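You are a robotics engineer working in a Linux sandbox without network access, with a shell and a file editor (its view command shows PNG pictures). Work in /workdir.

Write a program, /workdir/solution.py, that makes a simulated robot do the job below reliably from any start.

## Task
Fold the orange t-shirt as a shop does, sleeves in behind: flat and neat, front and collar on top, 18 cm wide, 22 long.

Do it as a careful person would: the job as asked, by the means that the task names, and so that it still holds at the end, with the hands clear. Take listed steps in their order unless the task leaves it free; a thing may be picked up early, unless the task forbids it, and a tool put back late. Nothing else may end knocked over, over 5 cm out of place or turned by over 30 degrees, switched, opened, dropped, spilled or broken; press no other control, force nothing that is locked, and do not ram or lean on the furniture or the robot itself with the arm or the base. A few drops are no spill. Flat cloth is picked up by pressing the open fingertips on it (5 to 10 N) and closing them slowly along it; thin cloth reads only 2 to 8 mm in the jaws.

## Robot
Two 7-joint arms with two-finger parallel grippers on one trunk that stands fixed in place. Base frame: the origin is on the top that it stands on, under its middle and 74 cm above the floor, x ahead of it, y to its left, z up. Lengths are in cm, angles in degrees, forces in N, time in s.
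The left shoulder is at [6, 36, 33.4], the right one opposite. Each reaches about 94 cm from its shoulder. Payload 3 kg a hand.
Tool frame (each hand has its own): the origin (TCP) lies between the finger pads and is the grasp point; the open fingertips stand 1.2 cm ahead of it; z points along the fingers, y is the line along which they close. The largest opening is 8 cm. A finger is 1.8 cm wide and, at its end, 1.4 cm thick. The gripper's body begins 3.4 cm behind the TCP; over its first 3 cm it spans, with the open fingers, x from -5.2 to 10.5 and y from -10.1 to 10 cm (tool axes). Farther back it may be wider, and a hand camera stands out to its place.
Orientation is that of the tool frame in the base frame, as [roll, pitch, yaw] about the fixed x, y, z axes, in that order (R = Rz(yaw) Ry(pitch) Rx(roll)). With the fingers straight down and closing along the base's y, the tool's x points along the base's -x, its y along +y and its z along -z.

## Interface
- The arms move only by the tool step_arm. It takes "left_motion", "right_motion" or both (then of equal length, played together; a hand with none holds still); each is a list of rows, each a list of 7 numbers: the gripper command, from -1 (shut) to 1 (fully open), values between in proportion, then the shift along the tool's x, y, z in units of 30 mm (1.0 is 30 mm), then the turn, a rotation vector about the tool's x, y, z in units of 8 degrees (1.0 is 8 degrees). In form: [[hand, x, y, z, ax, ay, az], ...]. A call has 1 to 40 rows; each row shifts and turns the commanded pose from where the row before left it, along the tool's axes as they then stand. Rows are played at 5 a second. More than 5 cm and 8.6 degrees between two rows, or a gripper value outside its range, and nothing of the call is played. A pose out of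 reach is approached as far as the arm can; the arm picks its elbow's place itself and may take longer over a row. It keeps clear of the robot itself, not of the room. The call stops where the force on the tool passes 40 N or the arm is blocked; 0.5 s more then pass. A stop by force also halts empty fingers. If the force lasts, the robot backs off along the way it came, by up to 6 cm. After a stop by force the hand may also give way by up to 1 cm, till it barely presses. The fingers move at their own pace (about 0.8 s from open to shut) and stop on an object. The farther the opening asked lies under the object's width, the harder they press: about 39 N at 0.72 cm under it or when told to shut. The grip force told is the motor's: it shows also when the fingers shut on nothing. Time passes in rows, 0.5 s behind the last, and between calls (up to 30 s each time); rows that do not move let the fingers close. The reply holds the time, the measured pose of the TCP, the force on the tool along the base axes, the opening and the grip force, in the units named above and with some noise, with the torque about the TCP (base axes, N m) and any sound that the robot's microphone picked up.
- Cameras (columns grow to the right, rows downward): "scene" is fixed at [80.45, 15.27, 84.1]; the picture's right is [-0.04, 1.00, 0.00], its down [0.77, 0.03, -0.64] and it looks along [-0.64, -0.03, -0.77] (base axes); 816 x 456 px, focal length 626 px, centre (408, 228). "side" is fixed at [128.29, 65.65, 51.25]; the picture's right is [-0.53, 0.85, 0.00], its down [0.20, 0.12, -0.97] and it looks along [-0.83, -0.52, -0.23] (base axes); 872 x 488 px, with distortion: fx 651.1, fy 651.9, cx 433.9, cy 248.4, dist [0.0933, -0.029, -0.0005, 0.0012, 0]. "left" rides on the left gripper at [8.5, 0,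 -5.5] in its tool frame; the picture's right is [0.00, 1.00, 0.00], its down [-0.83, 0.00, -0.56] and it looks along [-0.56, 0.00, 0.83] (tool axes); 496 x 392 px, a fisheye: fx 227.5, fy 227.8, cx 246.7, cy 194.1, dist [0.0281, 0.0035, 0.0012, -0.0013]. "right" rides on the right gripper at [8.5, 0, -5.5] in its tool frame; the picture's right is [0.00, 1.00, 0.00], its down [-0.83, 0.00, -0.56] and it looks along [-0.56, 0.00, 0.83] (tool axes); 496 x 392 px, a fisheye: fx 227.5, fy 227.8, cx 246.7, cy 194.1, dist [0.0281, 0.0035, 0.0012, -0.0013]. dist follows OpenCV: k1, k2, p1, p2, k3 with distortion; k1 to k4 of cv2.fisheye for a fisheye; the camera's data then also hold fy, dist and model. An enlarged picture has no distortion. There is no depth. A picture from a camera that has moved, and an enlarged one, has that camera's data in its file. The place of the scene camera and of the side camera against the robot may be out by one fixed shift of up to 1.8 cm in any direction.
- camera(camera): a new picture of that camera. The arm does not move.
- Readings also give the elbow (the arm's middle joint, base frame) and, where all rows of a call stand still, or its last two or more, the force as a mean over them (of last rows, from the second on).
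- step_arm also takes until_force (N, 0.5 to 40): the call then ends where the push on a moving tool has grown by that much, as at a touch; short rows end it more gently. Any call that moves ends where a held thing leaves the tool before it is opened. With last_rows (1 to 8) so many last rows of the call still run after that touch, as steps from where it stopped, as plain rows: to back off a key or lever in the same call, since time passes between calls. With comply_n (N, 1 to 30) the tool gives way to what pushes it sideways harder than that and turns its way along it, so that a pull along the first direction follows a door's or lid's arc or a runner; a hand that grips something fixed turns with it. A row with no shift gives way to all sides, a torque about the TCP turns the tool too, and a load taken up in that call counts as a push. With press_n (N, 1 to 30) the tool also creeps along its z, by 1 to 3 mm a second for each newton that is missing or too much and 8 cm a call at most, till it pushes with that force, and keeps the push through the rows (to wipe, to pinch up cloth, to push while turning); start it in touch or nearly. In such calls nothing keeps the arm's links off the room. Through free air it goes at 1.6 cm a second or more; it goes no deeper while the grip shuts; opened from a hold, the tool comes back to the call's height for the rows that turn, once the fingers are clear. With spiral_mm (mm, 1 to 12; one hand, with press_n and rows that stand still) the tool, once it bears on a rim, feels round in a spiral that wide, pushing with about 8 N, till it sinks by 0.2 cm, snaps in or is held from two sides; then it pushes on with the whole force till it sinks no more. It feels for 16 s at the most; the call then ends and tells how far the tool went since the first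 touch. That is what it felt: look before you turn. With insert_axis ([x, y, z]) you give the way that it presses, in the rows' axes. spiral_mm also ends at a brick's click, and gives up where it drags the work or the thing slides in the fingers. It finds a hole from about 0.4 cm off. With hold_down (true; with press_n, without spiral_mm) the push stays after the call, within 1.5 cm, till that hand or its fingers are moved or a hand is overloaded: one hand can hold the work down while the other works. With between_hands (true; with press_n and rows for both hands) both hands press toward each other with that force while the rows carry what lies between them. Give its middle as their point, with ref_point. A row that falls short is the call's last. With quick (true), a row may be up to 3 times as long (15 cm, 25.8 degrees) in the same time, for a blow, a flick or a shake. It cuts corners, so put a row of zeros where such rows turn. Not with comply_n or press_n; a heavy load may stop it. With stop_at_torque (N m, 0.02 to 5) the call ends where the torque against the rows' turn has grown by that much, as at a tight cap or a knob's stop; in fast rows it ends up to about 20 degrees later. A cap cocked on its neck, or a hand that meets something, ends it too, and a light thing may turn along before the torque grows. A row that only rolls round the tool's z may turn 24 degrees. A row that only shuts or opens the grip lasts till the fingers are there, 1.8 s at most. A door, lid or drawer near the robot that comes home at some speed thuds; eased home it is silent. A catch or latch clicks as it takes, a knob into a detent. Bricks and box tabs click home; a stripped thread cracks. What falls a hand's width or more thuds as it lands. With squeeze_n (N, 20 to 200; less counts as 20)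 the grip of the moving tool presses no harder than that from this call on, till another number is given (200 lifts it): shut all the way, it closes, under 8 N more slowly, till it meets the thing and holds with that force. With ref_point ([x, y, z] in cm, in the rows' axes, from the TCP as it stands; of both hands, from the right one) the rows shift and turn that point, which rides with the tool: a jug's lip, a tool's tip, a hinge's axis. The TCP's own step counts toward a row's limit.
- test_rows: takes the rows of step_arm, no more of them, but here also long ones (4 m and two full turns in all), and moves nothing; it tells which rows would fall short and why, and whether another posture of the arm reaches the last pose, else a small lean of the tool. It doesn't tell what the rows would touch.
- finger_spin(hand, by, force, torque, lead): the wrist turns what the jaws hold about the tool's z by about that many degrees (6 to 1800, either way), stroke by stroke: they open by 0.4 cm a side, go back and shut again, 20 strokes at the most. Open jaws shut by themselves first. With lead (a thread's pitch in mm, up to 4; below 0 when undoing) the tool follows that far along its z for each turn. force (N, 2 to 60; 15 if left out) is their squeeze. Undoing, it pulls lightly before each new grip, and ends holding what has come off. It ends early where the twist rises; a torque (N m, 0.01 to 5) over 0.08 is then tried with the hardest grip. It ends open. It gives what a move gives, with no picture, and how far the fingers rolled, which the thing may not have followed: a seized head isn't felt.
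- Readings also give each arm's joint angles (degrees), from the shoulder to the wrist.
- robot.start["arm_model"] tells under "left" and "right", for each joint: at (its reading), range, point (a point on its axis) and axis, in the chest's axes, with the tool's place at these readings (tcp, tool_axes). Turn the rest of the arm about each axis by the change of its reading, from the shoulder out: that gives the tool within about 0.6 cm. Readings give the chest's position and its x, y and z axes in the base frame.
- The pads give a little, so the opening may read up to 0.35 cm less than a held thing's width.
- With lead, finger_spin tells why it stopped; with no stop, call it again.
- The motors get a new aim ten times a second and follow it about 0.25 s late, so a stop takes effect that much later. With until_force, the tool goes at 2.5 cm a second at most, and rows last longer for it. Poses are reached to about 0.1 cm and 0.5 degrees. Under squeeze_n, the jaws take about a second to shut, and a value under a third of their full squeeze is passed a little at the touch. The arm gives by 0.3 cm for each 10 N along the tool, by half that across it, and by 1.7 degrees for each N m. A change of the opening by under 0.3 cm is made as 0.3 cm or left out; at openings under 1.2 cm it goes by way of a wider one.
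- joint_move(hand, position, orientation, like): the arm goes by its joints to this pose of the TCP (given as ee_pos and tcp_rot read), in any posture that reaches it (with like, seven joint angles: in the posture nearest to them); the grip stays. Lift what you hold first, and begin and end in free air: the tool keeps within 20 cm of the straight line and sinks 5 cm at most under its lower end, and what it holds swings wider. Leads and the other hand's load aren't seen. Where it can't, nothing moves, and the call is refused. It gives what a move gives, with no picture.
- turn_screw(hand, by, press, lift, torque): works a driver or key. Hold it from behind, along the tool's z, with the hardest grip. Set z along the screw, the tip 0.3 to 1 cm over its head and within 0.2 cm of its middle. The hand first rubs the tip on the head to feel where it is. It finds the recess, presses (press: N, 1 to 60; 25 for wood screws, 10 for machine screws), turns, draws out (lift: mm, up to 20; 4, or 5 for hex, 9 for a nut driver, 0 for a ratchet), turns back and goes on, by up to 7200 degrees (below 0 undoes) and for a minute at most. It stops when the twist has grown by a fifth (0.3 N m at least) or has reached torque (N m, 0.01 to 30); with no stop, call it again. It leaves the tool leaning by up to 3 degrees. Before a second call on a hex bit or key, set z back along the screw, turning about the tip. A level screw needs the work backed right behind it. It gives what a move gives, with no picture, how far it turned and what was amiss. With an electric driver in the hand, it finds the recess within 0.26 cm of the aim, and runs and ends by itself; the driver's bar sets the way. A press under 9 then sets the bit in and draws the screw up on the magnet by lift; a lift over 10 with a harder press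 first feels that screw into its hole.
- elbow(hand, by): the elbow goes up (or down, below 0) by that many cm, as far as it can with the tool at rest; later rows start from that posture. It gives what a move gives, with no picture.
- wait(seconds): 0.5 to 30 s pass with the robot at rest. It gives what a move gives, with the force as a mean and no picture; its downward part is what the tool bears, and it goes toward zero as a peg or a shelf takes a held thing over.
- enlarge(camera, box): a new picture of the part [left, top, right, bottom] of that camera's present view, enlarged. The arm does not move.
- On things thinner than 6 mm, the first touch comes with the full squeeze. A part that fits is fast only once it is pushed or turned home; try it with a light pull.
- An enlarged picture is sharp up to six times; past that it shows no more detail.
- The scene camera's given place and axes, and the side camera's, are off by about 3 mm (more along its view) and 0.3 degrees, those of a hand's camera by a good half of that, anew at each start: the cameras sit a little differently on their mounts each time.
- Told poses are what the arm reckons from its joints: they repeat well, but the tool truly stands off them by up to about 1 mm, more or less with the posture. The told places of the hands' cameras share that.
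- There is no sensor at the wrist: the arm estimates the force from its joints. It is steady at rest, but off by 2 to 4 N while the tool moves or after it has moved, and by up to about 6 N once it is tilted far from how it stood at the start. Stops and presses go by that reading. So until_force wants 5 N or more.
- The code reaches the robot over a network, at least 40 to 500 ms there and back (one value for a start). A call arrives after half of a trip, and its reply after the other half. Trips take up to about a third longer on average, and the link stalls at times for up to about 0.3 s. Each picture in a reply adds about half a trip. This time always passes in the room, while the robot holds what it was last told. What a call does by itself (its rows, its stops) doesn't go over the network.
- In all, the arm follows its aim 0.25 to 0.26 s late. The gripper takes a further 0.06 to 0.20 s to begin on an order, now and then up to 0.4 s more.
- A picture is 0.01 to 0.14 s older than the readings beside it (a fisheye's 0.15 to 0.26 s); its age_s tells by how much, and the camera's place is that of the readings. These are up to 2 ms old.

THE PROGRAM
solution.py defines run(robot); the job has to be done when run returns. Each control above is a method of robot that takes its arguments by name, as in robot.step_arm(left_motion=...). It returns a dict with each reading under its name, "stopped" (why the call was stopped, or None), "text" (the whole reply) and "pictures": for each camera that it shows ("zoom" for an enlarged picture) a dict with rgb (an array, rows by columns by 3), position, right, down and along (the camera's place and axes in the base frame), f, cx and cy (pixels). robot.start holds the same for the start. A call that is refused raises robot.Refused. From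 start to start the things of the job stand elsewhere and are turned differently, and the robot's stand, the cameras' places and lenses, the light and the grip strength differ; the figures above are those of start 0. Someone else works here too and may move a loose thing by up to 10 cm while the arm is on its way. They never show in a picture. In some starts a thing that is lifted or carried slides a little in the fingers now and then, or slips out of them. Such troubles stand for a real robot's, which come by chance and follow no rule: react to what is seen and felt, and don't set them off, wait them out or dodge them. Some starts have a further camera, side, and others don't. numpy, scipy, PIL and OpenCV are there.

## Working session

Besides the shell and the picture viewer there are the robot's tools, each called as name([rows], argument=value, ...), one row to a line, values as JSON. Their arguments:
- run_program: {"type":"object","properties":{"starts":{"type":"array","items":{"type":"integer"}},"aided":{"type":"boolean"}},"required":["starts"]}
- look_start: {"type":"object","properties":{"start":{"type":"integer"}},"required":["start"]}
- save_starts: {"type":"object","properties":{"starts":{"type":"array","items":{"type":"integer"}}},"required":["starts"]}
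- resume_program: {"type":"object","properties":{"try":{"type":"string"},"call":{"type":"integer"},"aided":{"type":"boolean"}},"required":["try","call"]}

Start 0 reads:
clock: 0.0
left_ee_pos: [52.58, 41.81, 26.21]
left_tcp_rot: [-180.0, 0.0, 179.9]
left_wrist_force: [0.0, 0.0, 0.0]
left_wrist_torque: [0.0, 0.0, 0.0]
left_grip_width: 8.0
left_grasp_force: 0.1
left_joint angles: [-8.8, -8.1, 1.7, 139.0, 0.3, 49.0, -7.4]
left_elbow: [9.69, 36.32, 65.9]
right_ee_pos: [53.56, -11.52, 33.35]
right_tcp_rot: [-179.9, 0.0, 180.0]
right_wrist_force: [0.0, 0.0, 0.0]
right_wrist_torque: [0.0, 0.0, 0.0]
right_grip_width: 8.0
right_grasp_force: 0.0
right_joint angles: [21.6, -2.1, 5.6, 120.8, 0.2, 61.4, 27.1]
right_elbow: [12.28, -32.69, 65.31]
chest position: [0.01, 0.0, 33.41]
chest axes: [[1.0, -0.0004, 0.0], [0.0004, 1.0, 0.0], [0.0, 0.0, 1.0]]
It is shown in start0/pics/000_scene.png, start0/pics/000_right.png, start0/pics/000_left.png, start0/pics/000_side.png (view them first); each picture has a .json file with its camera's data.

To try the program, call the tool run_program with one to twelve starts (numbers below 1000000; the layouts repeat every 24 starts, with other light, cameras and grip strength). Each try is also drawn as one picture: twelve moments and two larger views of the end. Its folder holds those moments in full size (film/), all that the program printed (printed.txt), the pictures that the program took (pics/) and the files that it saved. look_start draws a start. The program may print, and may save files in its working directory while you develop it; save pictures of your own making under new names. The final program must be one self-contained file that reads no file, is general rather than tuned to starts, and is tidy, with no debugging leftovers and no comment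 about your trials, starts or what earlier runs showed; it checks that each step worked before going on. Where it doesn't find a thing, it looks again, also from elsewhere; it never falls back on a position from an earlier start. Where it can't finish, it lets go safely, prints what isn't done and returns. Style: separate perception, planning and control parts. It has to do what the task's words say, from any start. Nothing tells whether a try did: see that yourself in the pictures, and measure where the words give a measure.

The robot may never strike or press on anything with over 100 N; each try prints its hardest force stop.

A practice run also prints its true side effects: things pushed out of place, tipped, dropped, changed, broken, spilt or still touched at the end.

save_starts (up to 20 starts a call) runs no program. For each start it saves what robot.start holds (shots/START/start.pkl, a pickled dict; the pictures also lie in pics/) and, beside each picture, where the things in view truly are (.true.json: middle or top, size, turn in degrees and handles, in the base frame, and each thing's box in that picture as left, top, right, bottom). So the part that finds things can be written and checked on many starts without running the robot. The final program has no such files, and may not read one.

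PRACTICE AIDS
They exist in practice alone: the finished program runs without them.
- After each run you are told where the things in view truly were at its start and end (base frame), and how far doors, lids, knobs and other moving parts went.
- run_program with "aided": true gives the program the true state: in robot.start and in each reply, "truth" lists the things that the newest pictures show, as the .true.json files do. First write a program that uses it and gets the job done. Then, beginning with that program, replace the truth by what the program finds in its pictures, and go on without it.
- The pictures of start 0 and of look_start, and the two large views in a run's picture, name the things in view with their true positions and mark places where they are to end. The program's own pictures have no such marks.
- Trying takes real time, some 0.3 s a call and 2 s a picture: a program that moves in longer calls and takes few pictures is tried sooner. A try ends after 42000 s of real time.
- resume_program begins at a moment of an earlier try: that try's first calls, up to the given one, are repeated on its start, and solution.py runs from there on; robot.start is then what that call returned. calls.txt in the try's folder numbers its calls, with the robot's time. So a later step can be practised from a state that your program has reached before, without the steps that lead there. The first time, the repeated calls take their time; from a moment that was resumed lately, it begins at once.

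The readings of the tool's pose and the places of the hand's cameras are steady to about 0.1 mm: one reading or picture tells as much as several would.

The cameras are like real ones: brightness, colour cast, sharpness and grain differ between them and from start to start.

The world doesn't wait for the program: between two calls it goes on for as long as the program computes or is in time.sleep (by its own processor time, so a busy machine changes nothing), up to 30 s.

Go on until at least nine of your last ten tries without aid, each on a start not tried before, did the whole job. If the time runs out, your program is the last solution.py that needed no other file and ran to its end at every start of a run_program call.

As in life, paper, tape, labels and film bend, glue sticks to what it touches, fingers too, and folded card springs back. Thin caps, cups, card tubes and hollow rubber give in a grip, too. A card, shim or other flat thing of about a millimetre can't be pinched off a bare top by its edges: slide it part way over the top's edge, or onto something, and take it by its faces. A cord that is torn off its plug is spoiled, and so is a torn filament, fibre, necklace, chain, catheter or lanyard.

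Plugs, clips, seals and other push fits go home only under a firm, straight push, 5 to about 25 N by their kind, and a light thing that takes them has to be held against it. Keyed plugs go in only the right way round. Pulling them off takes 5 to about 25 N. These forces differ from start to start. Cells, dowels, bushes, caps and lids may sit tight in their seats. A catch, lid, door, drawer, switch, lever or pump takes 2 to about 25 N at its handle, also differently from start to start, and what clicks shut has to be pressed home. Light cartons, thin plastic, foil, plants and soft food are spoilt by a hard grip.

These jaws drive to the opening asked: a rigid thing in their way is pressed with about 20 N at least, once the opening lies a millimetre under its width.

```bash
cd /workdir; ls -laR . | head -50; cat start0/pics/*.json; nproc; free -g; python3 -c "import cv2, numpy, scipy; print(cv2.__version__, numpy.__version__, scipy.__version__)"; pip list 2>/dev/null
```

```text
.:
total 16
drwxr-xr-x  4 agent agent 4096 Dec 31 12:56 .
drwxr-xr-x 22 root  root  4096 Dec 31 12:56 ..
drwxr-xr-x  2 agent agent 4096 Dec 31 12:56 pics
drwxr-xr-x  3 agent agent 4096 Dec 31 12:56 start0

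./pics:
total 8
drwxr-xr-x 2 agent agent 4096 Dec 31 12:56 .
drwxr-xr-x 4 agent agent 4096 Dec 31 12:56 ..

./start0:
total 12
drwxr-xr-x 3 agent agent 4096 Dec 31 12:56 .
drwxr-xr-x 4 agent agent 4096 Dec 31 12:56 ..
drwxr-xr-x 2 agent agent 4096 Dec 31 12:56 pics

./start0/pics:
total 1668
drwxr-xr-x 2 agent agent   4096 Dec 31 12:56 .
drwxr-xr-x 3 agent agent   4096 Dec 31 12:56 ..
-rw-r--r-- 1 agent agent    268 Jan  1  1970 000_left.json
-rw-r--r-- 1 agent agent 311810 Jan  1  1970 000_left.png
-rw-r--r-- 1 agent agent    270 Jan  1  1970 000_right.json
-rw-r--r-- 1 agent agent 313126 Jan  1  1970 000_right.png
-rw-r--r-- 1 agent agent    190 Jan  1  1970 000_scene.json
-rw-r--r-- 1 agent agent 465378 Jan  1  1970 000_scene.png
-rw-r--r-- 1 agent agent    274 Jan  1  1970 000_side.json
-rw-r--r-- 1 agent agent 583502 Jan  1  1970 000_side.png
{"position": [44.19, 41.8, 31.62], "right": [0.0023, 1.0, 0.0002], "down": [0.8268, -0.0021, 0.5626], "along": [0.5626, -0.0012, -0.8268], "f": 227.5, "cx": 246.7, "cy": 194.1, "fy": 227.8, "dist": [0.0281, 0.0035, 0.0012, -0.0013], "model": "fisheye", "age_s": 0.248}{"position": [45.11, -11.41, 38.76], "right": [0.0007, 1.0, -0.0015], "down": [0.8272, 0.0002, 0.5618], "along": [0.5618, -0.0017, -0.8272], "f": 227.5, "cx": 246.7, "cy": 194.1, "fy": 227.8, "dist": [0.0281, 0.0035, 0.0012, -0.0013], "model": "fisheye", "age_s": 0.192}{"position": [80.45, 15.27, 84.1], "right": [-0.0424, 0.9991, 0.0], "down": [0.77, 0.0327, -0.6372], "along": [-0.6366, -0.027, -0.7707], "f": 626.4, "cx": 408.0, "cy": 228.0, "age_s": 0.02}{"position": [128.29, 65.65, 51.25], "right": [-0.5297, 0.8482, 0.0], "down": [0.1965, 0.1227, -0.9728], "along": [-0.8251, -0.5153, -0.2317], "f": 651.1, "cx": 433.9, "cy": 248.4, "fy": 651.9, "dist": [0.0933, -0.029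, -0.0005, 0.0012, 0], "model": "radial", "age_s": 0.033}2
               total        used        free      shared  buff/cache   available
Mem:               3           0           3           0           0           3
Swap:              0           0           0
4.12.0 2.3.5 1.16.1
```

View /workdir/start0/pics/000_scene.png

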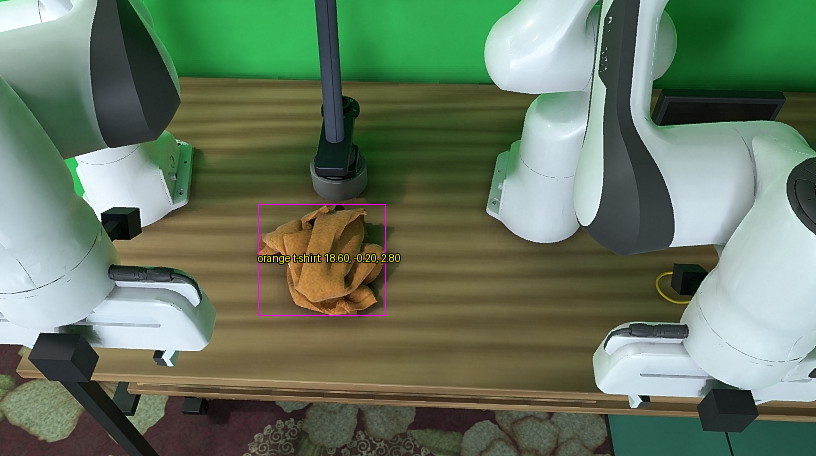

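View /workdir/start0/pics/000_side.png

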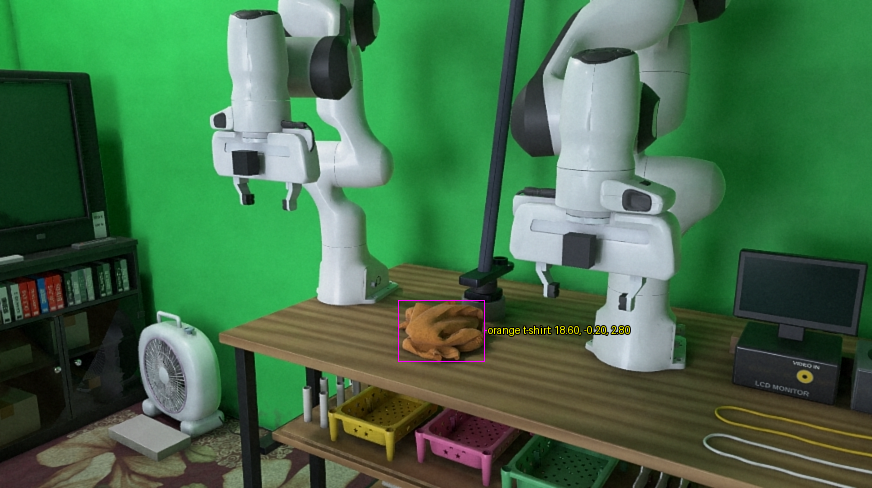

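View /workdir/start0/pics/000_left.png

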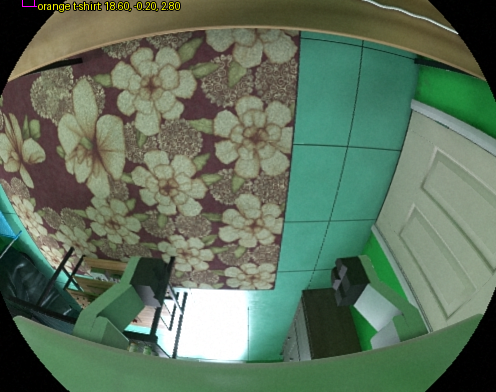

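View /workdir/start0/pics/000_right.png

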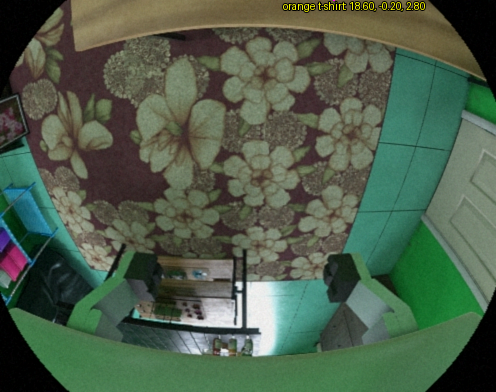

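save_starts(starts=[0,1,2,3,4,5,6,7,8,9,10,11,12,13,14,15,16,17,18,19])

```text
shots/0: start.pkl, pics/000_scene.true.json, pics/000_right.true.json, pics/000_left.true.json, pics/000_side.true.json
shots/1: start.pkl, pics/000_scene.true.json, pics/000_right.true.json, pics/000_left.true.json, pics/000_side.true.json
shots/2: start.pkl, pics/000_scene.true.json, pics/000_right.true.json, pics/000_left.true.json, pics/000_side.true.json
shots/3: start.pkl, pics/000_scene.true.json, pics/000_right.true.json, pics/000_left.true.json, pics/000_side.true.json
shots/4: start.pkl, pics/000_scene.true.json, pics/000_right.true.json, pics/000_left.true.json, pics/000_side.true.json
shots/5: start.pkl, pics/000_scene.true.json, pics/000_right.true.json, pics/000_left.true.json, pics/000_side.true.json
shots/6: start.pkl, pics/000_scene.true.json, pics/000_right.true.json, pics/000_left.true.json, pics/000_side.true.json
shots/7: start.pkl, pics/000_scene.true.json, pics/000_right.true.json, pics/000_left.true.json, pics/000_side.true.json
shots/8: start.pkl, pics/000_scene.true.json, pics/000_right.true.json, pics/000_left.true.json, pics/000_side.true.json
shots/9: start.pkl, pics/000_scene.true.json, pics/000_right.true.json, pics/000_left.true.json, pics/000_side.true.json
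shots/10: start.pkl, pics/000_scene.true.json, pics/000_right.true.json, pics/000_left.true.json, pics/000_side.true.json
shots/11: start.pkl, pics/000_scene.true.json, pics/000_right.true.json, pics/000_left.true.json, pics/000_side.true.json
shots/12: start.pkl, pics/000_scene.true.json, pics/000_right.true.json, pics/000_left.true.json, pics/000_side.true.json
shots/13: start.pkl, pics/000_scene.true.json, pics/000_right.true.json, pics/000_left.true.json, pics/000_side.true.json
shots/14: start.pkl, pics/000_scene.true.json, pics/000_right.true.json, pics/000_left.true.json, pics/000_side.true.json
shots/15: start.pkl, pics/000_scene.true.json, pics/000_right.true.json, pics/000_left.true.json, pics/000_side.true.json
shots/16: start.pkl, pics/000_scene.true.json, pics/000_right.true.json, pics/000_left.true.json, pics/000_side.true.json
shots/17: start.pkl, pics/000_scene.true.json, pics/000_right.true.json, pics/000_left.true.json, pics/000_side.true.json
shots/18: start.pkl, pics/000_scene.true.json, pics/000_right.true.json, pics/000_left.true.json, pics/000_side.true.json
shots/19: start.pkl, pics/000_scene.true.json, pics/000_right.true.json, pics/000_left.true.json, pics/000_side.true.json
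```

save_starts(starts=[20,21,22,23])

```text
shots/20: start.pkl, pics/000_scene.true.json, pics/000_right.true.json, pics/000_left.true.json, pics/000_side.true.json
shots/21: start.pkl, pics/000_scene.true.json, pics/000_right.true.json, pics/000_left.true.json, pics/000_side.true.json
shots/22: start.pkl, pics/000_scene.true.json, pics/000_right.true.json, pics/000_left.true.json, pics/000_side.true.json
shots/23: start.pkl, pics/000_scene.true.json, pics/000_right.true.json, pics/000_left.true.json, pics/000_side.true.json
```

View /workdir/tmp/sheet0.png

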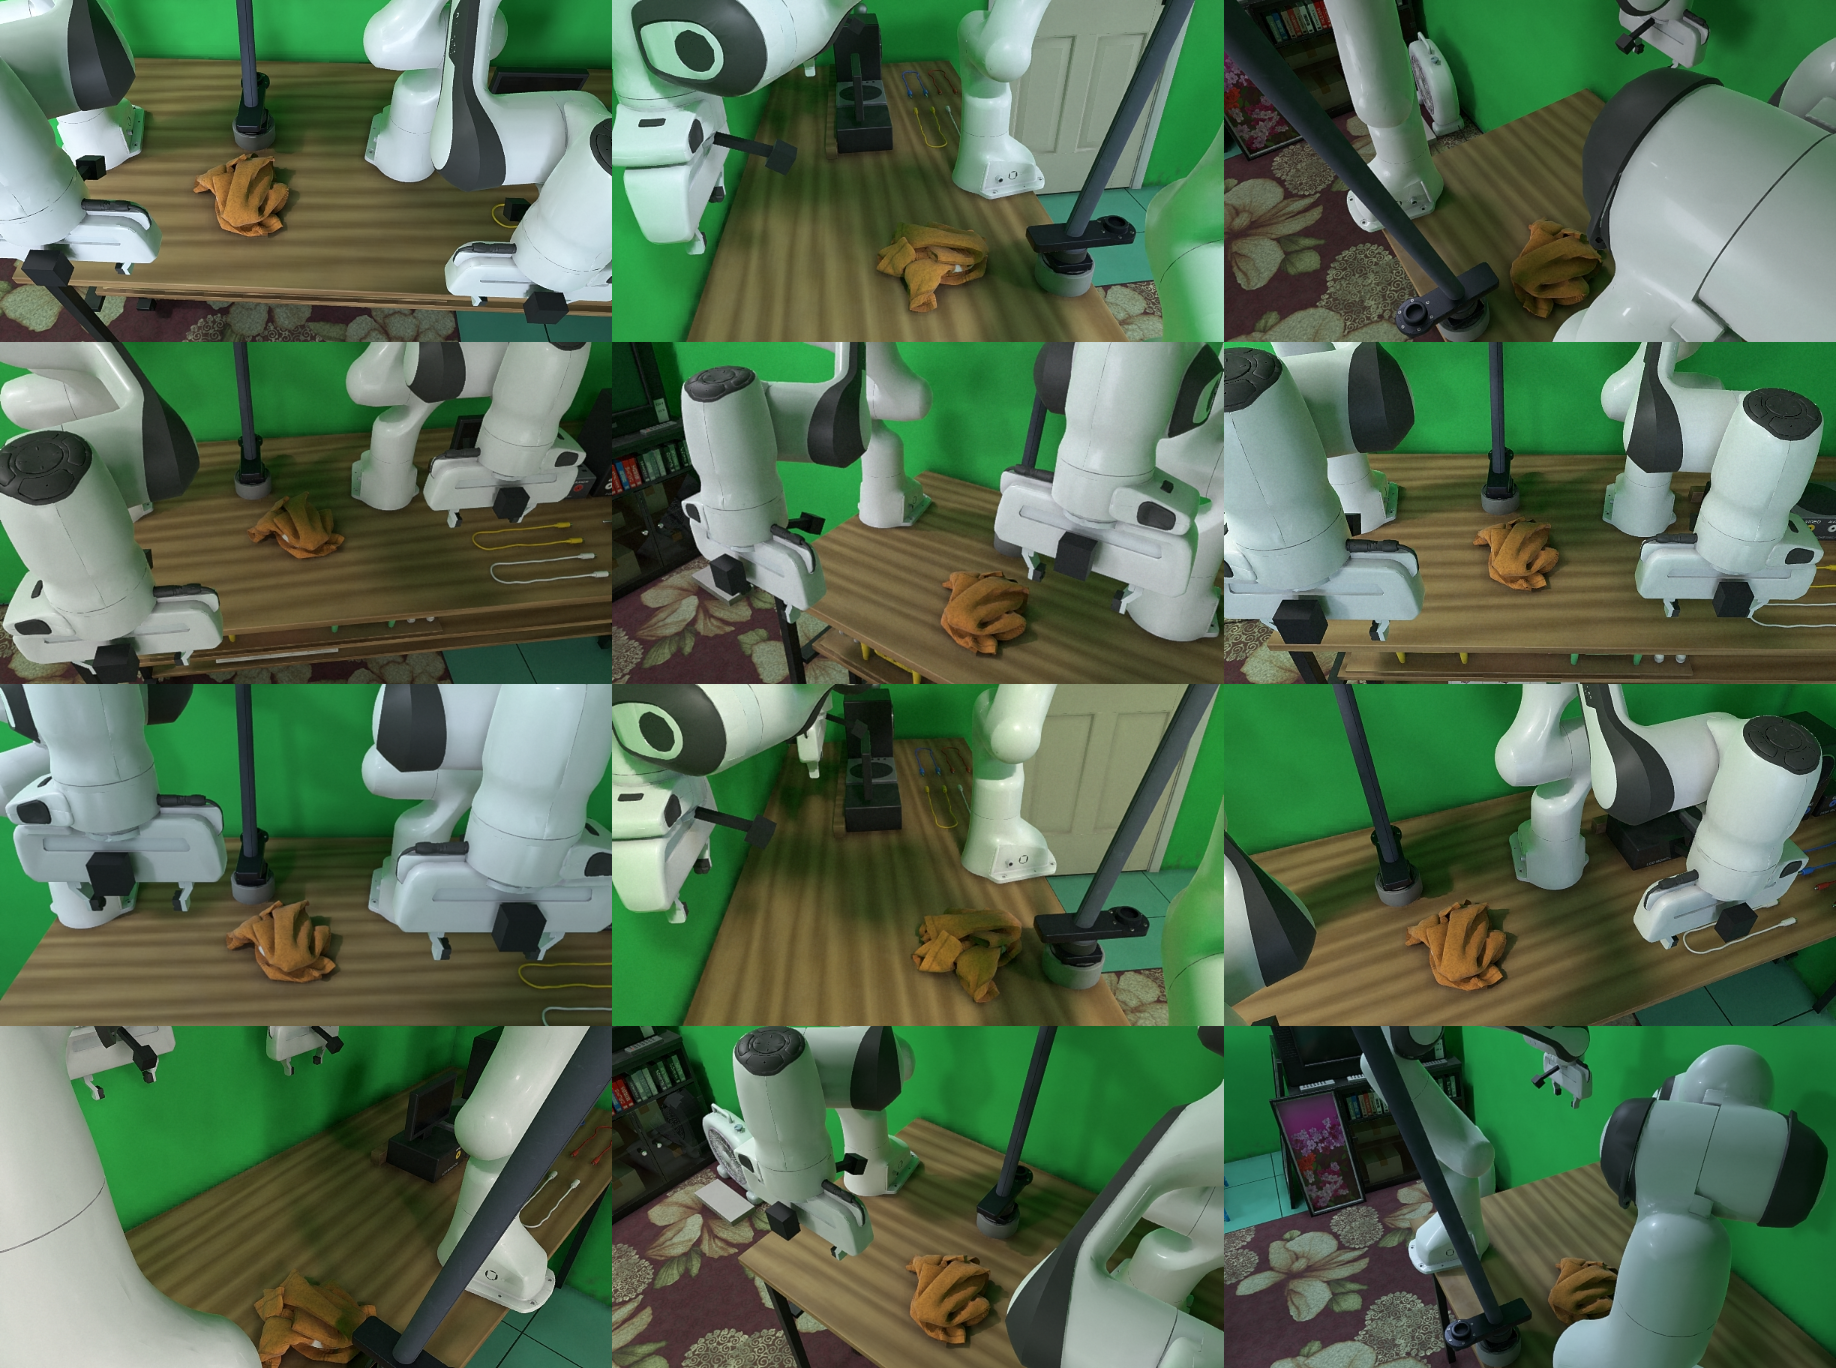

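View /workdir/tmp/sheet_side.png

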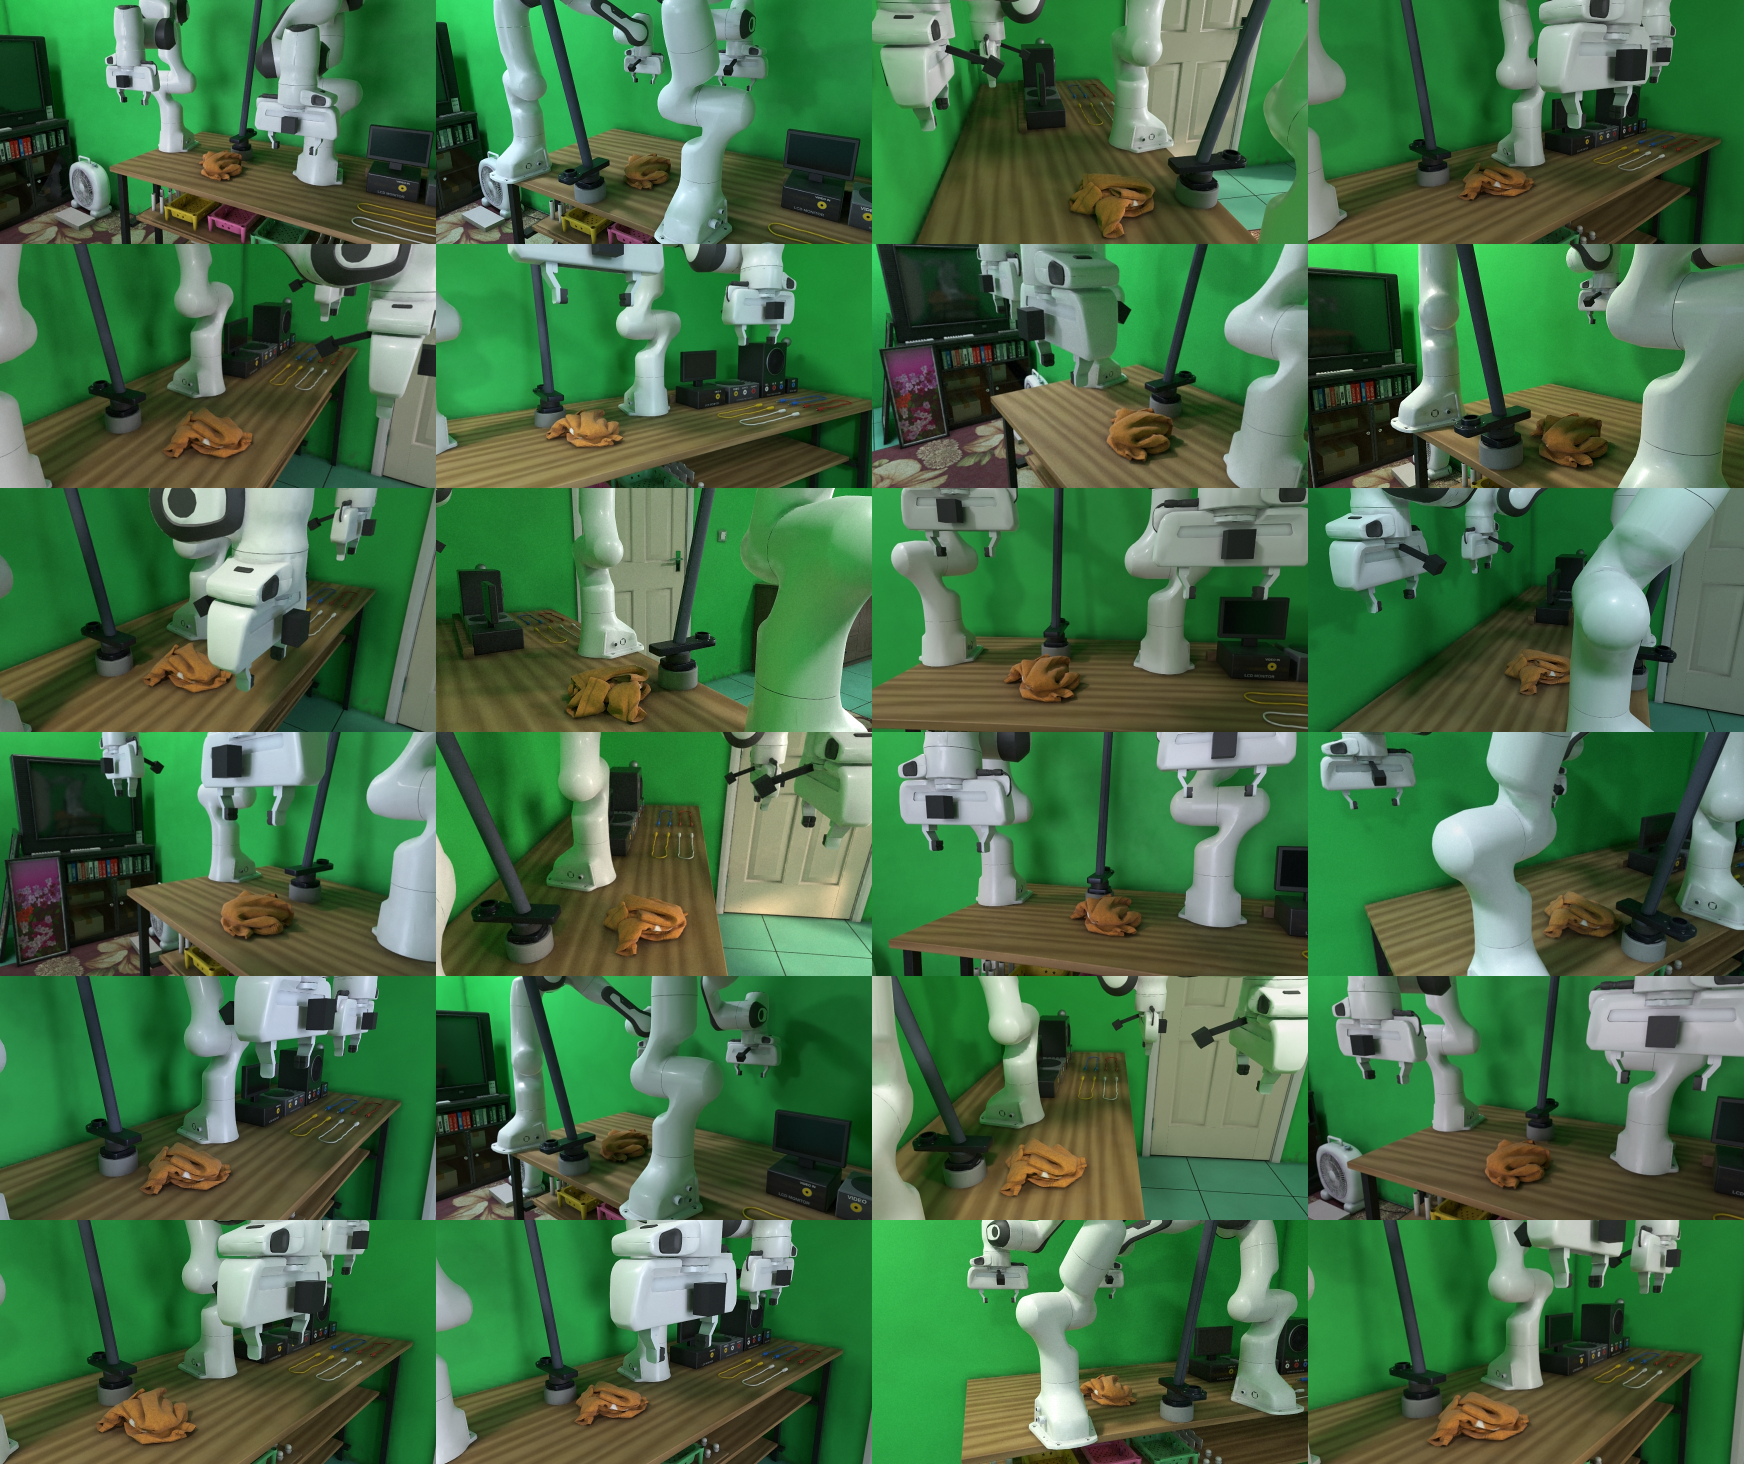

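```bash
mkdir -p /workdir/dev && cd /workdir && cat > dev/cam.py <<'EOF'
import numpy as np, cv2


class View:
    """A picture with its camera: maps between pixels and the base frame."""

    def __init__(self, pic):
        self.rgb = np.ascontiguousarray(pic["rgb"], dtype=np.uint8)
        self.pos = np.array(pic["position"], float)
        self.axes = np.array([pic["right"], pic["down"], pic["along"]], float)
        self.focal = np.array([pic["f"], pic.get("fy") or pic["f"]], float)
        self.centre = np.array([pic["cx"], pic["cy"]], float)
        self.model = pic.get("model")
        self.dist = np.array(pic["dist"], float) if self.model else None

    def project(self, pts):
        """Pixels of base-frame points, and which of them fall inside the picture."""
        c = (np.asarray(pts, float) - self.pos) @ self.axes.T
        if self.model == "fisheye":
            r = np.hypot(c[..., 0], c[..., 1]) + 1e-9
            t = np.arctan2(r, c[..., 2])
            xy = c[..., :2] * (t * np.polyval([*self.dist[::-1], 1], t * t) / r)[..., None]
            ok = t < 1.12
        else:
            xy = c[..., :2] / np.maximum(c[..., 2:], 1e-3)
            r2 = (xy ** 2).sum(-1)
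            ok = (c[..., 2] > 0) & (r2 < (1.0 if self.model else 25.0))
            if self.model:
                xy = xy * (1 + self.dist[0] * r2 + self.dist[1] * r2 * r2)[..., None]
        px = xy * self.focal + self.centre
        h, w = self.rgb.shape[:2]
        ok = ok & (px[..., 0] >= 0) & (px[..., 0] <= w - 1) & (px[..., 1] >= 0) & (px[..., 1] <= h - 1)
        return px, ok

    def rays(self, px):
        """Unit directions, in the base frame, of the rays through these pixels."""
        xy = (np.asarray(px, float) - self.centre) / self.focal
        rd = np.hypot(xy[..., 0], xy[..., 1]) + 1e-9
        t = rd
        if self.model == "fisheye":
            for _ in range(6):
                t = rd / np.polyval([*self.dist[::-1], 1], t * t)
        else:
            for _ in range(6 if self.model else 0):
                t = rd / (1 + self.dist[0] * t ** 2 + self.dist[1] * t ** 4)
            t = np.arctan(t)
        c = np.concatenate([xy * (np.sin(t) / rd)[..., None], np.cos(t)[..., None]], -1)
        return c @ self.axes

    def on_level(self, px, z=0.0):
        d = self.rays(px)
        return self.pos + d * ((z - self.pos[2]) / d[..., 2])[..., None]

    def sample(self, pts, image=None):
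        px, ok = self.project(pts)
        px = np.clip(px, -9999, 9999).astype(np.float32)
        out = cv2.remap(self.rgb if image is None else image, px[..., 0], px[..., 1], cv2.INTER_LINEAR)
        return out, ok
EOF
cat > tmp/ortho.py <<'EOF'
import sys; sys.path.insert(0,'/workdir/dev')
from cam import *
import pickle
xs=np.arange(-40,80,0.4); ys=np.arange(-85,85,0.4)
P=np.stack([*np.meshgrid(xs,ys,indexing='ij'),np.zeros((len(xs),len(ys)))],-1)
ims=[]
for i in range(24):
    s=pickle.load(open(f'shots/{i}/start.pkl','rb'))
    v=View(s['pictures']['scene']); im,ok=v.sample(P)
    v=View(s['pictures']['side']); im2,ok2=v.sample(P)
    im[~ok]=im2[~ok]; im[~ok&~ok2]=0
    for x in (0,20,40,60):
        r=int((x+40)/0.4); im[r,::4]=255
    for y in (-60,-30,0,30,60):
        c=int((y+85)/0.4); im[::4,c]=255
    cv2.putText(im,str(i),(5,20),0,0.7,(255,255,0),2)
    ims.append(im)
cv2.imwrite('tmp/ortho.jpg',np.vstack([np.hstack(ims[r*4:r*4+4]) for r in range(6)])[:,:,::-1])
EOF
python3 tmp/ortho.py
```

```text
(no output)
```

View /workdir/tmp/ortho.jpg

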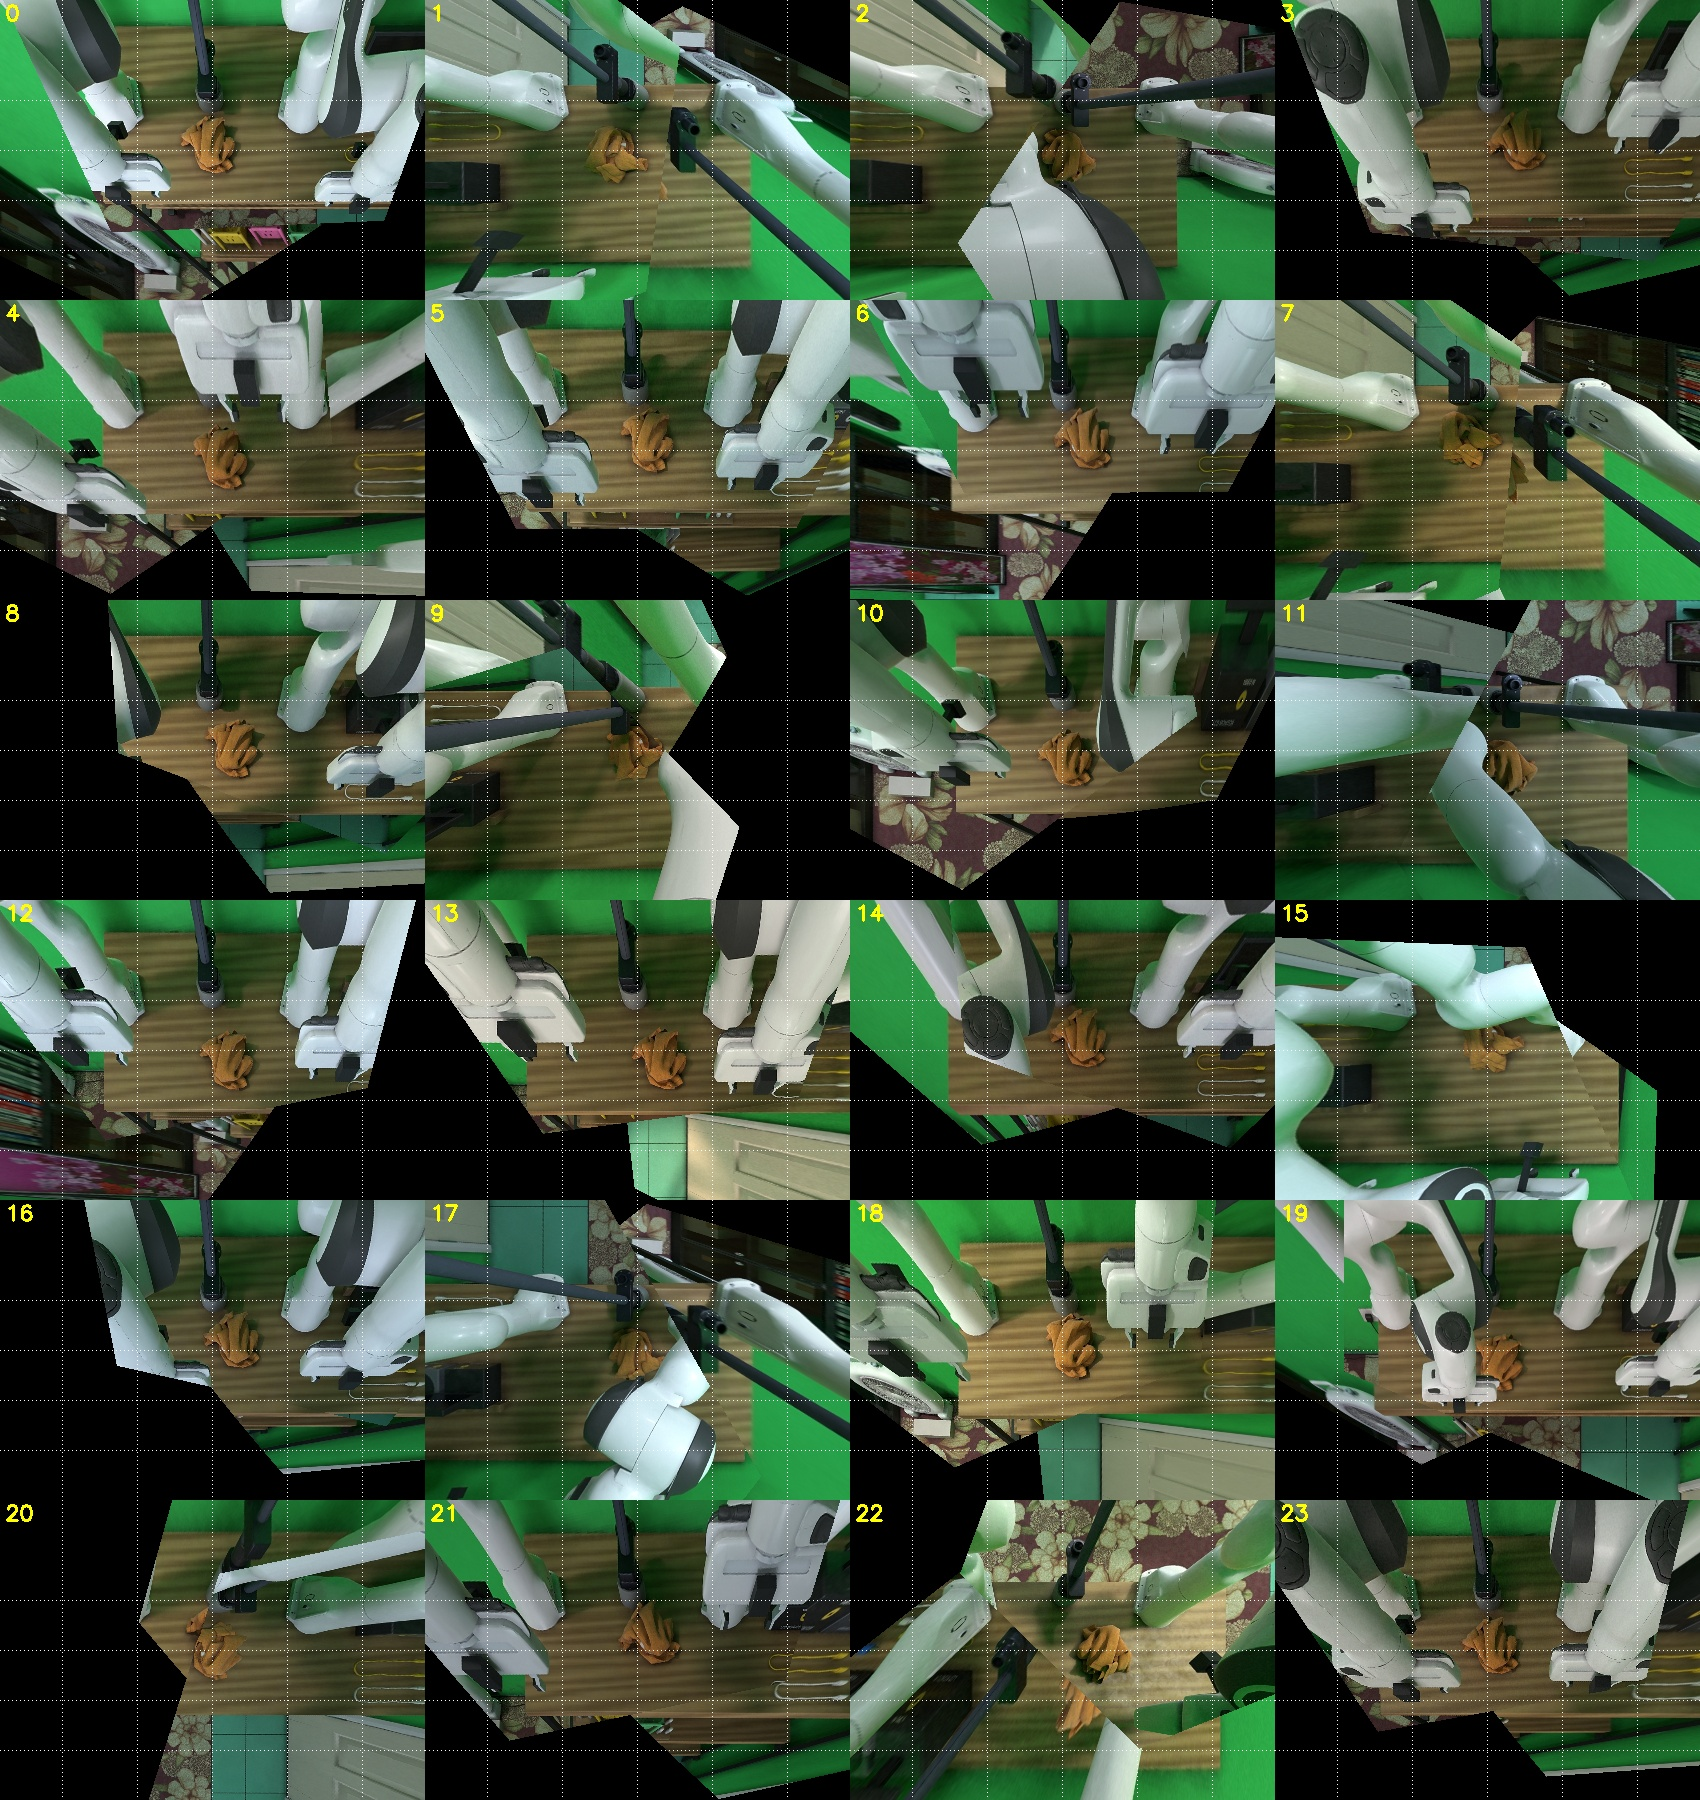

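```bash
cd /workdir && cat > tmp/mast.py <<'EOF'
import sys; sys.path.insert(0,'/workdir/dev')
from cam import *
import pickle
xs=np.arange(-20,50,0.25); zs=np.arange(100,-5,-0.25)
Z,X=np.meshgrid(zs,xs,indexing='ij'); P=np.stack([X,0*X,Z],-1)
ims=[]
for i,c in [(13,'side'),(17,'side'),(0,'side'),(22,'side'),(9,'side')]:
    s=pickle.load(open(f'shots/{i}/start.pkl','rb'))
    v=View(s['pictures'][c]); im,ok=v.sample(P); im[~ok]=0
    im[::40,::4]=255; im[::4,::40]=255
    ims.append(im)
cv2.imwrite('tmp/mast.jpg',np.hstack(ims)[:,:,::-1])
EOF
python3 tmp/mast.py
cat > dev/kin.py <<'EOF'
import numpy as np
from scipy.spatial.transform import Rotation as Rot

SIDES = ("left", "right")
SIGN = {"left": 1.0, "right": -1.0}
OTHER = {"left": "right", "right": "left"}


def unit(v):
    v = np.asarray(v, float)
    return v / (np.linalg.norm(v) + 1e-12)


def turn(rotvec):
    return Rot.from_rotvec(rotvec).as_matrix()


def down_tool(heading=0.0, pitch=0.0, roll=0.0):
    """Fingers down, the camera looking toward `heading`; `pitch` swings the fingers that way, `roll` to its left."""
    return Rot.from_euler("xyz", [roll, -pitch, heading], degrees=True).as_matrix() @ np.diag([-1.0, 1.0, -1.0])
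EOF
cat > dev/ctl0.py <<'EOF'
import pickle, time
class Arms:
    def __init__(self, robot):
        self.robot = robot
        self.state = robot.start
        self.pos = {}; self.rot = {}
        self.grip = {s: (1.0 if robot.start[s+'_grip_width']>2 else -1.0) for s in SIDES}
        self.sync(); self.n=0
    def measured(self, s):
        return np.array(self.state[s+'_ee_pos'],float), Rot.from_euler('xyz', self.state[s+'_tcp_rot'], degrees=True).as_matrix()
    def sync(self):
        for s in SIDES: self.pos[s], self.rot[s] = self.measured(s)
    def play(self, paths, **kw):
        n=len(next(iter(paths.values())))
        for k in range(0,n,40):
            rows={}
            for s,path in paths.items():
                p,R=self.pos[s],self.rot[s]; rr=[]
                for q,Q,g in path[k:k+40]:
                    rr.append([float(g),*(R.T@(q-p)/3),*(Rot.from_matrix(R.T@Q).as_rotvec(degrees=True)/8)])
                    p,R=q,Q; self.grip[s]=g
                rows[s+'_motion']=np.array(rr).tolist()
                self.pos[s],self.rot[s]=p,R
            t=time.time()
            self.state=self.robot.step_arm(**rows,**kw)
            st=self.state
            for s in paths:
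                p,R=self.measured(s)
                print(f"t={st['clock']} real={time.time()-t:.1f} rows={len(rr)} {s} want={self.pos[s].round(2)} got={p} rot_err={np.degrees(Rot.from_matrix(R.T@self.rot[s]).magnitude()):.1f} F={st[s+'_wrist_force']} w={st[s+'_grip_width']} q={st[s+'_joint angles']} stop={st['stopped']} pics={list(st.get('pictures',{}))}",flush=True)
            self.sync()
            if st['stopped']: break
        return self.state
    def line(self, goals, step=4.5, hold=0, **kw):
        G={}; n=1
        for s,g in goals.items():
            q=np.array(g[0],float) if g[0] is not None else self.pos[s]
            Q=g[1] if len(g)>1 and g[1] is not None else self.rot[s]
            gr=g[2] if len(g)>2 else self.grip[s]
            rv=Rot.from_matrix(Q@self.rot[s].T).as_rotvec()
            n=max(n,int(np.ceil(max(np.linalg.norm(q-self.pos[s])/step,np.degrees(np.linalg.norm(rv))/8))))
            G[s]=(q,rv,gr)
        ts=[(i+1)/n for i in range(n)]+[1]*hold
        return self.play({s:[(self.pos[s]+(q-self.pos[s])*t,turn(rv*t)@self.rot[s],gr) for t in ts] for s,(q,rv,gr) in G.items()},**kw)
    def snap(self, cam, box=None):
        t=time.time()
        r=self.robot.enlarge(camera=cam,box=box) if box else self.robot.camera(camera=cam)
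        pic=r['pictures']['zoom' if box else cam]
        print('pic',self.n,cam,box,pic['rgb'].shape,pic['f'],r.get('clock'),f'real={time.time()-t:.1f}',flush=True); self.n+=1
        return View(pic)
EOF
cat > dev/e1.py <<'EOF'
def run(robot):
    a=Arms(robot)
    tr=[t for t in robot.start['truth'] if 'shirt' in t['name']][0]
    c=np.array(tr['centre'])
    a.line({'left':([c[0]+3,c[1]+5,27],down_tool(-90,-25)),'right':([38,-30,33],None)})
    print(a.state['text'])
    a.snap('left'); a.snap('left',[148,118,348,276]); a.snap('left',[0,0,496,392])
    a.line({'left':([c[0],c[1],12],down_tool(-90,0))})
    a.line({'left':([c[0],c[1],4.5],None)},step=1.5)
    a.line({'left':(None,None,-1)},hold=2)
    a.line({'left':([34,5,62],down_tool(-60,0))})
    print(a.state.get('truth'))
    a.line({'right':([38,-28,35],down_tool(95,50))})
    a.snap('right'); a.snap('side'); a.snap('scene'); a.snap('left')
    print(robot.camera(camera='side').get('truth'))
EOF
cat dev/cam.py dev/kin.py dev/ctl0.py dev/e1.py > solution.py
```

```text
(no output)
```

View /workdir/tmp/mast.jpg

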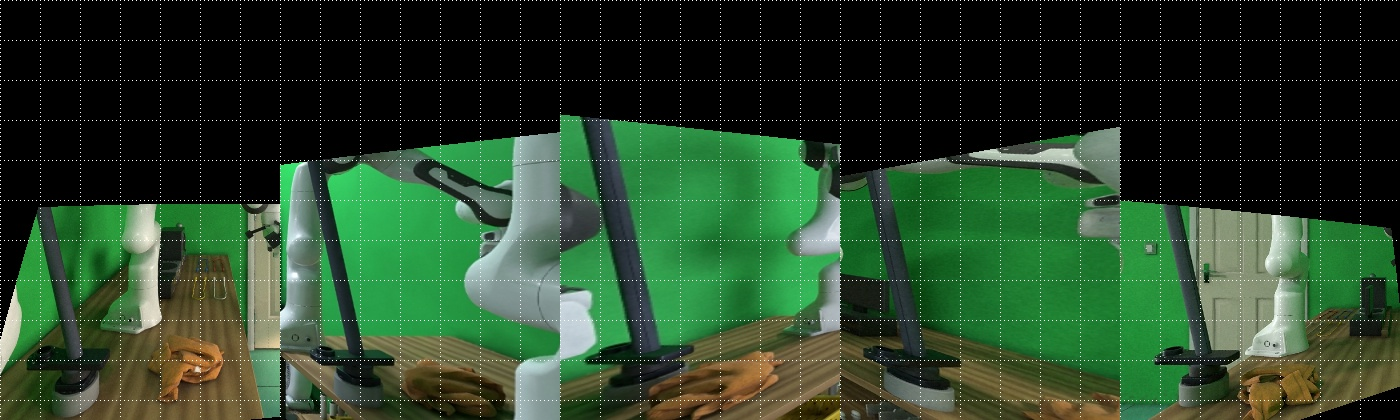

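run_program(starts=[0], aided=true)

```text
start 0: the program ran to its end; ended at 25 s after 14 calls; force stops 0; side effects: child tee is still touched; picture: runs/003_start0/film.png
truly, at the start (base frame, cm): orange t-shirt middle [18.6, -0.2, 2.8], its own corners (two of the hem, then the upper outer ends) [[20.6, 6.0, 0.2], [11.8, 3.4, 0.2], [9.0, 0.4, 0.1], [27.0, 3.9, 0.1]], the middle of its top edge [16.3, -10.1, 0.2], 21% lying open
truly, at the end (base frame, cm): orange t-shirt middle [34.2, 4.4, 55.2], its own corners (two of the hem, then the upper outer ends) [[32.1, 6.5, 47.7], [29.3, 5.4, 55.1], [27.6, 2.0, 51.9], [37.8, 6.3, 40.1]], the middle of its top edge [33.9, -2.9, 47.8], 14% lying open
oint angles: [32.1, -19.5, 34.9, 143.4, 0.1, 75.4, -26.5]
left_elbow: [0.0, 34.2, 65.51]
right_ee_pos: [37.94, -29.94, 33.01]
right_tcp_rot: [-180.0, 0.0, 179.9]
right_wrist_force: [0.9, 0.5, -0.1]
right_wrist_torque: [-0.01, 0.04, 0.15]
right_grip_width: 8.0
right_grasp_force: 0.2
right_joint angles: [14.5, -41.0, -3.4, 156.3, -2.5, 64.8, 13.0]
right_elbow: [-7.99, -40.09, 62.6]
left joints allow a turn about the tool's z of: [190.0, -170.0]
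right joints allow a turn about the tool's z of: [140.0, -270.0]
chest position: [-0.0, 0.0, 33.41]
chest axes: [[1.0, -0.0001, 0.0], [0.0001, 1.0, 0.0], [0.0, 0.0, 1.0]]
pic 0 left None (392, 496, 3) 227.5 None real=2.6
pic 1 left [148, 118, 348, 276] (496, 496, 3) 508.1 None real=2.9
pic 2 left [0, 0, 496, 392] (496, 496, 3) 115.6 None real=2.5
t=7.4 real=3.9 rows=4 left want=[18.6 -0.2 12. ] got=[18.65 -0.15 12.07] rot_err=0.2 F=[0.2, 1.0, 0.0] w=8.0 q=[33.1, -1.9, 38.3, 159.3, 3.0, 22.4, -21.3] stop=None pics=[]
t=9.6 real=18.9 rows=6 left want=[18.6 -0.2  4.5] got=[18.62 -0.23  4.37] rot_err=0.3 F=[0.2, 1.7, 1.6] w=8.0 q=[42.9, 16.4, 20.4, 155.7, -32.5, 10.4, 4.6] stop=None pics=[]
t=13.2 real=105.4 rows=3 left want=[18.62 -0.23  4.37] got=[18.61 -0.22  4.48] rot_err=0.2 F=[1.5, 0.5, 0.0] w=0.99 q=[42.8, 16.1, 20.6, 155.8, -32.3, 10.4, 4.6] stop=None pics=[]
t=17.0 real=163.9 rows=14 left want=[34.  5. 62.] got=[34.15  4.74 62.03] rot_err=0.5 F=[-0.4, 0.1, -3.9] w=0.96 q=[19.3, -20.1, 21.1, 95.0, 7.1, 104.1, -19.4] stop=None pics=[]
[{'name': 'orange t-shirt', 'centre': [34.3, 4.4, 55.3], 'corners': [[33.3, -5.4, 49.5], [41.9, 1.9, 45.8], [30.3, 12.3, 54.1], [26.8, 1.9, 52.7]], 'top_z': 64.5, 'own_corners': [[32.2, 6.5, 47.7], [29.3, 5.5, 55.1], [27.7, 2.1, 51.8], [38.6, 6.7, 40.3]], 'lies_open': 0.14, 'neck': [34.0, -2.8, 47.8]}]
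t=20.8 real=156.2 rows=14 right want=[ 38. -28.  35.] got=[ 37.96 -28.04  34.98] rot_err=0.2 F=[-0.3, -0.7, 1.7] w=8.0 q=[50.5, -63.0, -56.7, 158.8, 1.8, 60.0, -83.7] stop=None pics=[]
pic 3 right None (392, 496, 3) 227.5 None real=17.5
pic 4 side None (488, 872, 3) 651.1 None real=25.0
pic 5 scene None (456, 816, 3) 626.4 None real=49.4
pic 6 left None (392, 496, 3) 227.5 None real=38.4
[{'name': 'orange t-shirt', 'centre': [34.2, 4.4, 55.2], 'corners': [[33.2, -5.6, 49.6], [41.6, 1.9, 45.6], [30.2, 12.3, 54.1], [26.8, 1.8, 52.8]], 'top_z': 64.4, 'own_corners': [[32.1, 6.5, 47.7], [29.3, 5.4, 55.1], [27.6, 2.0, 51.9], [37.8, 6.3, 40.1]], 'lies_open': 0.14, 'neck': [33.9, -2.9, 47.8]}]
```

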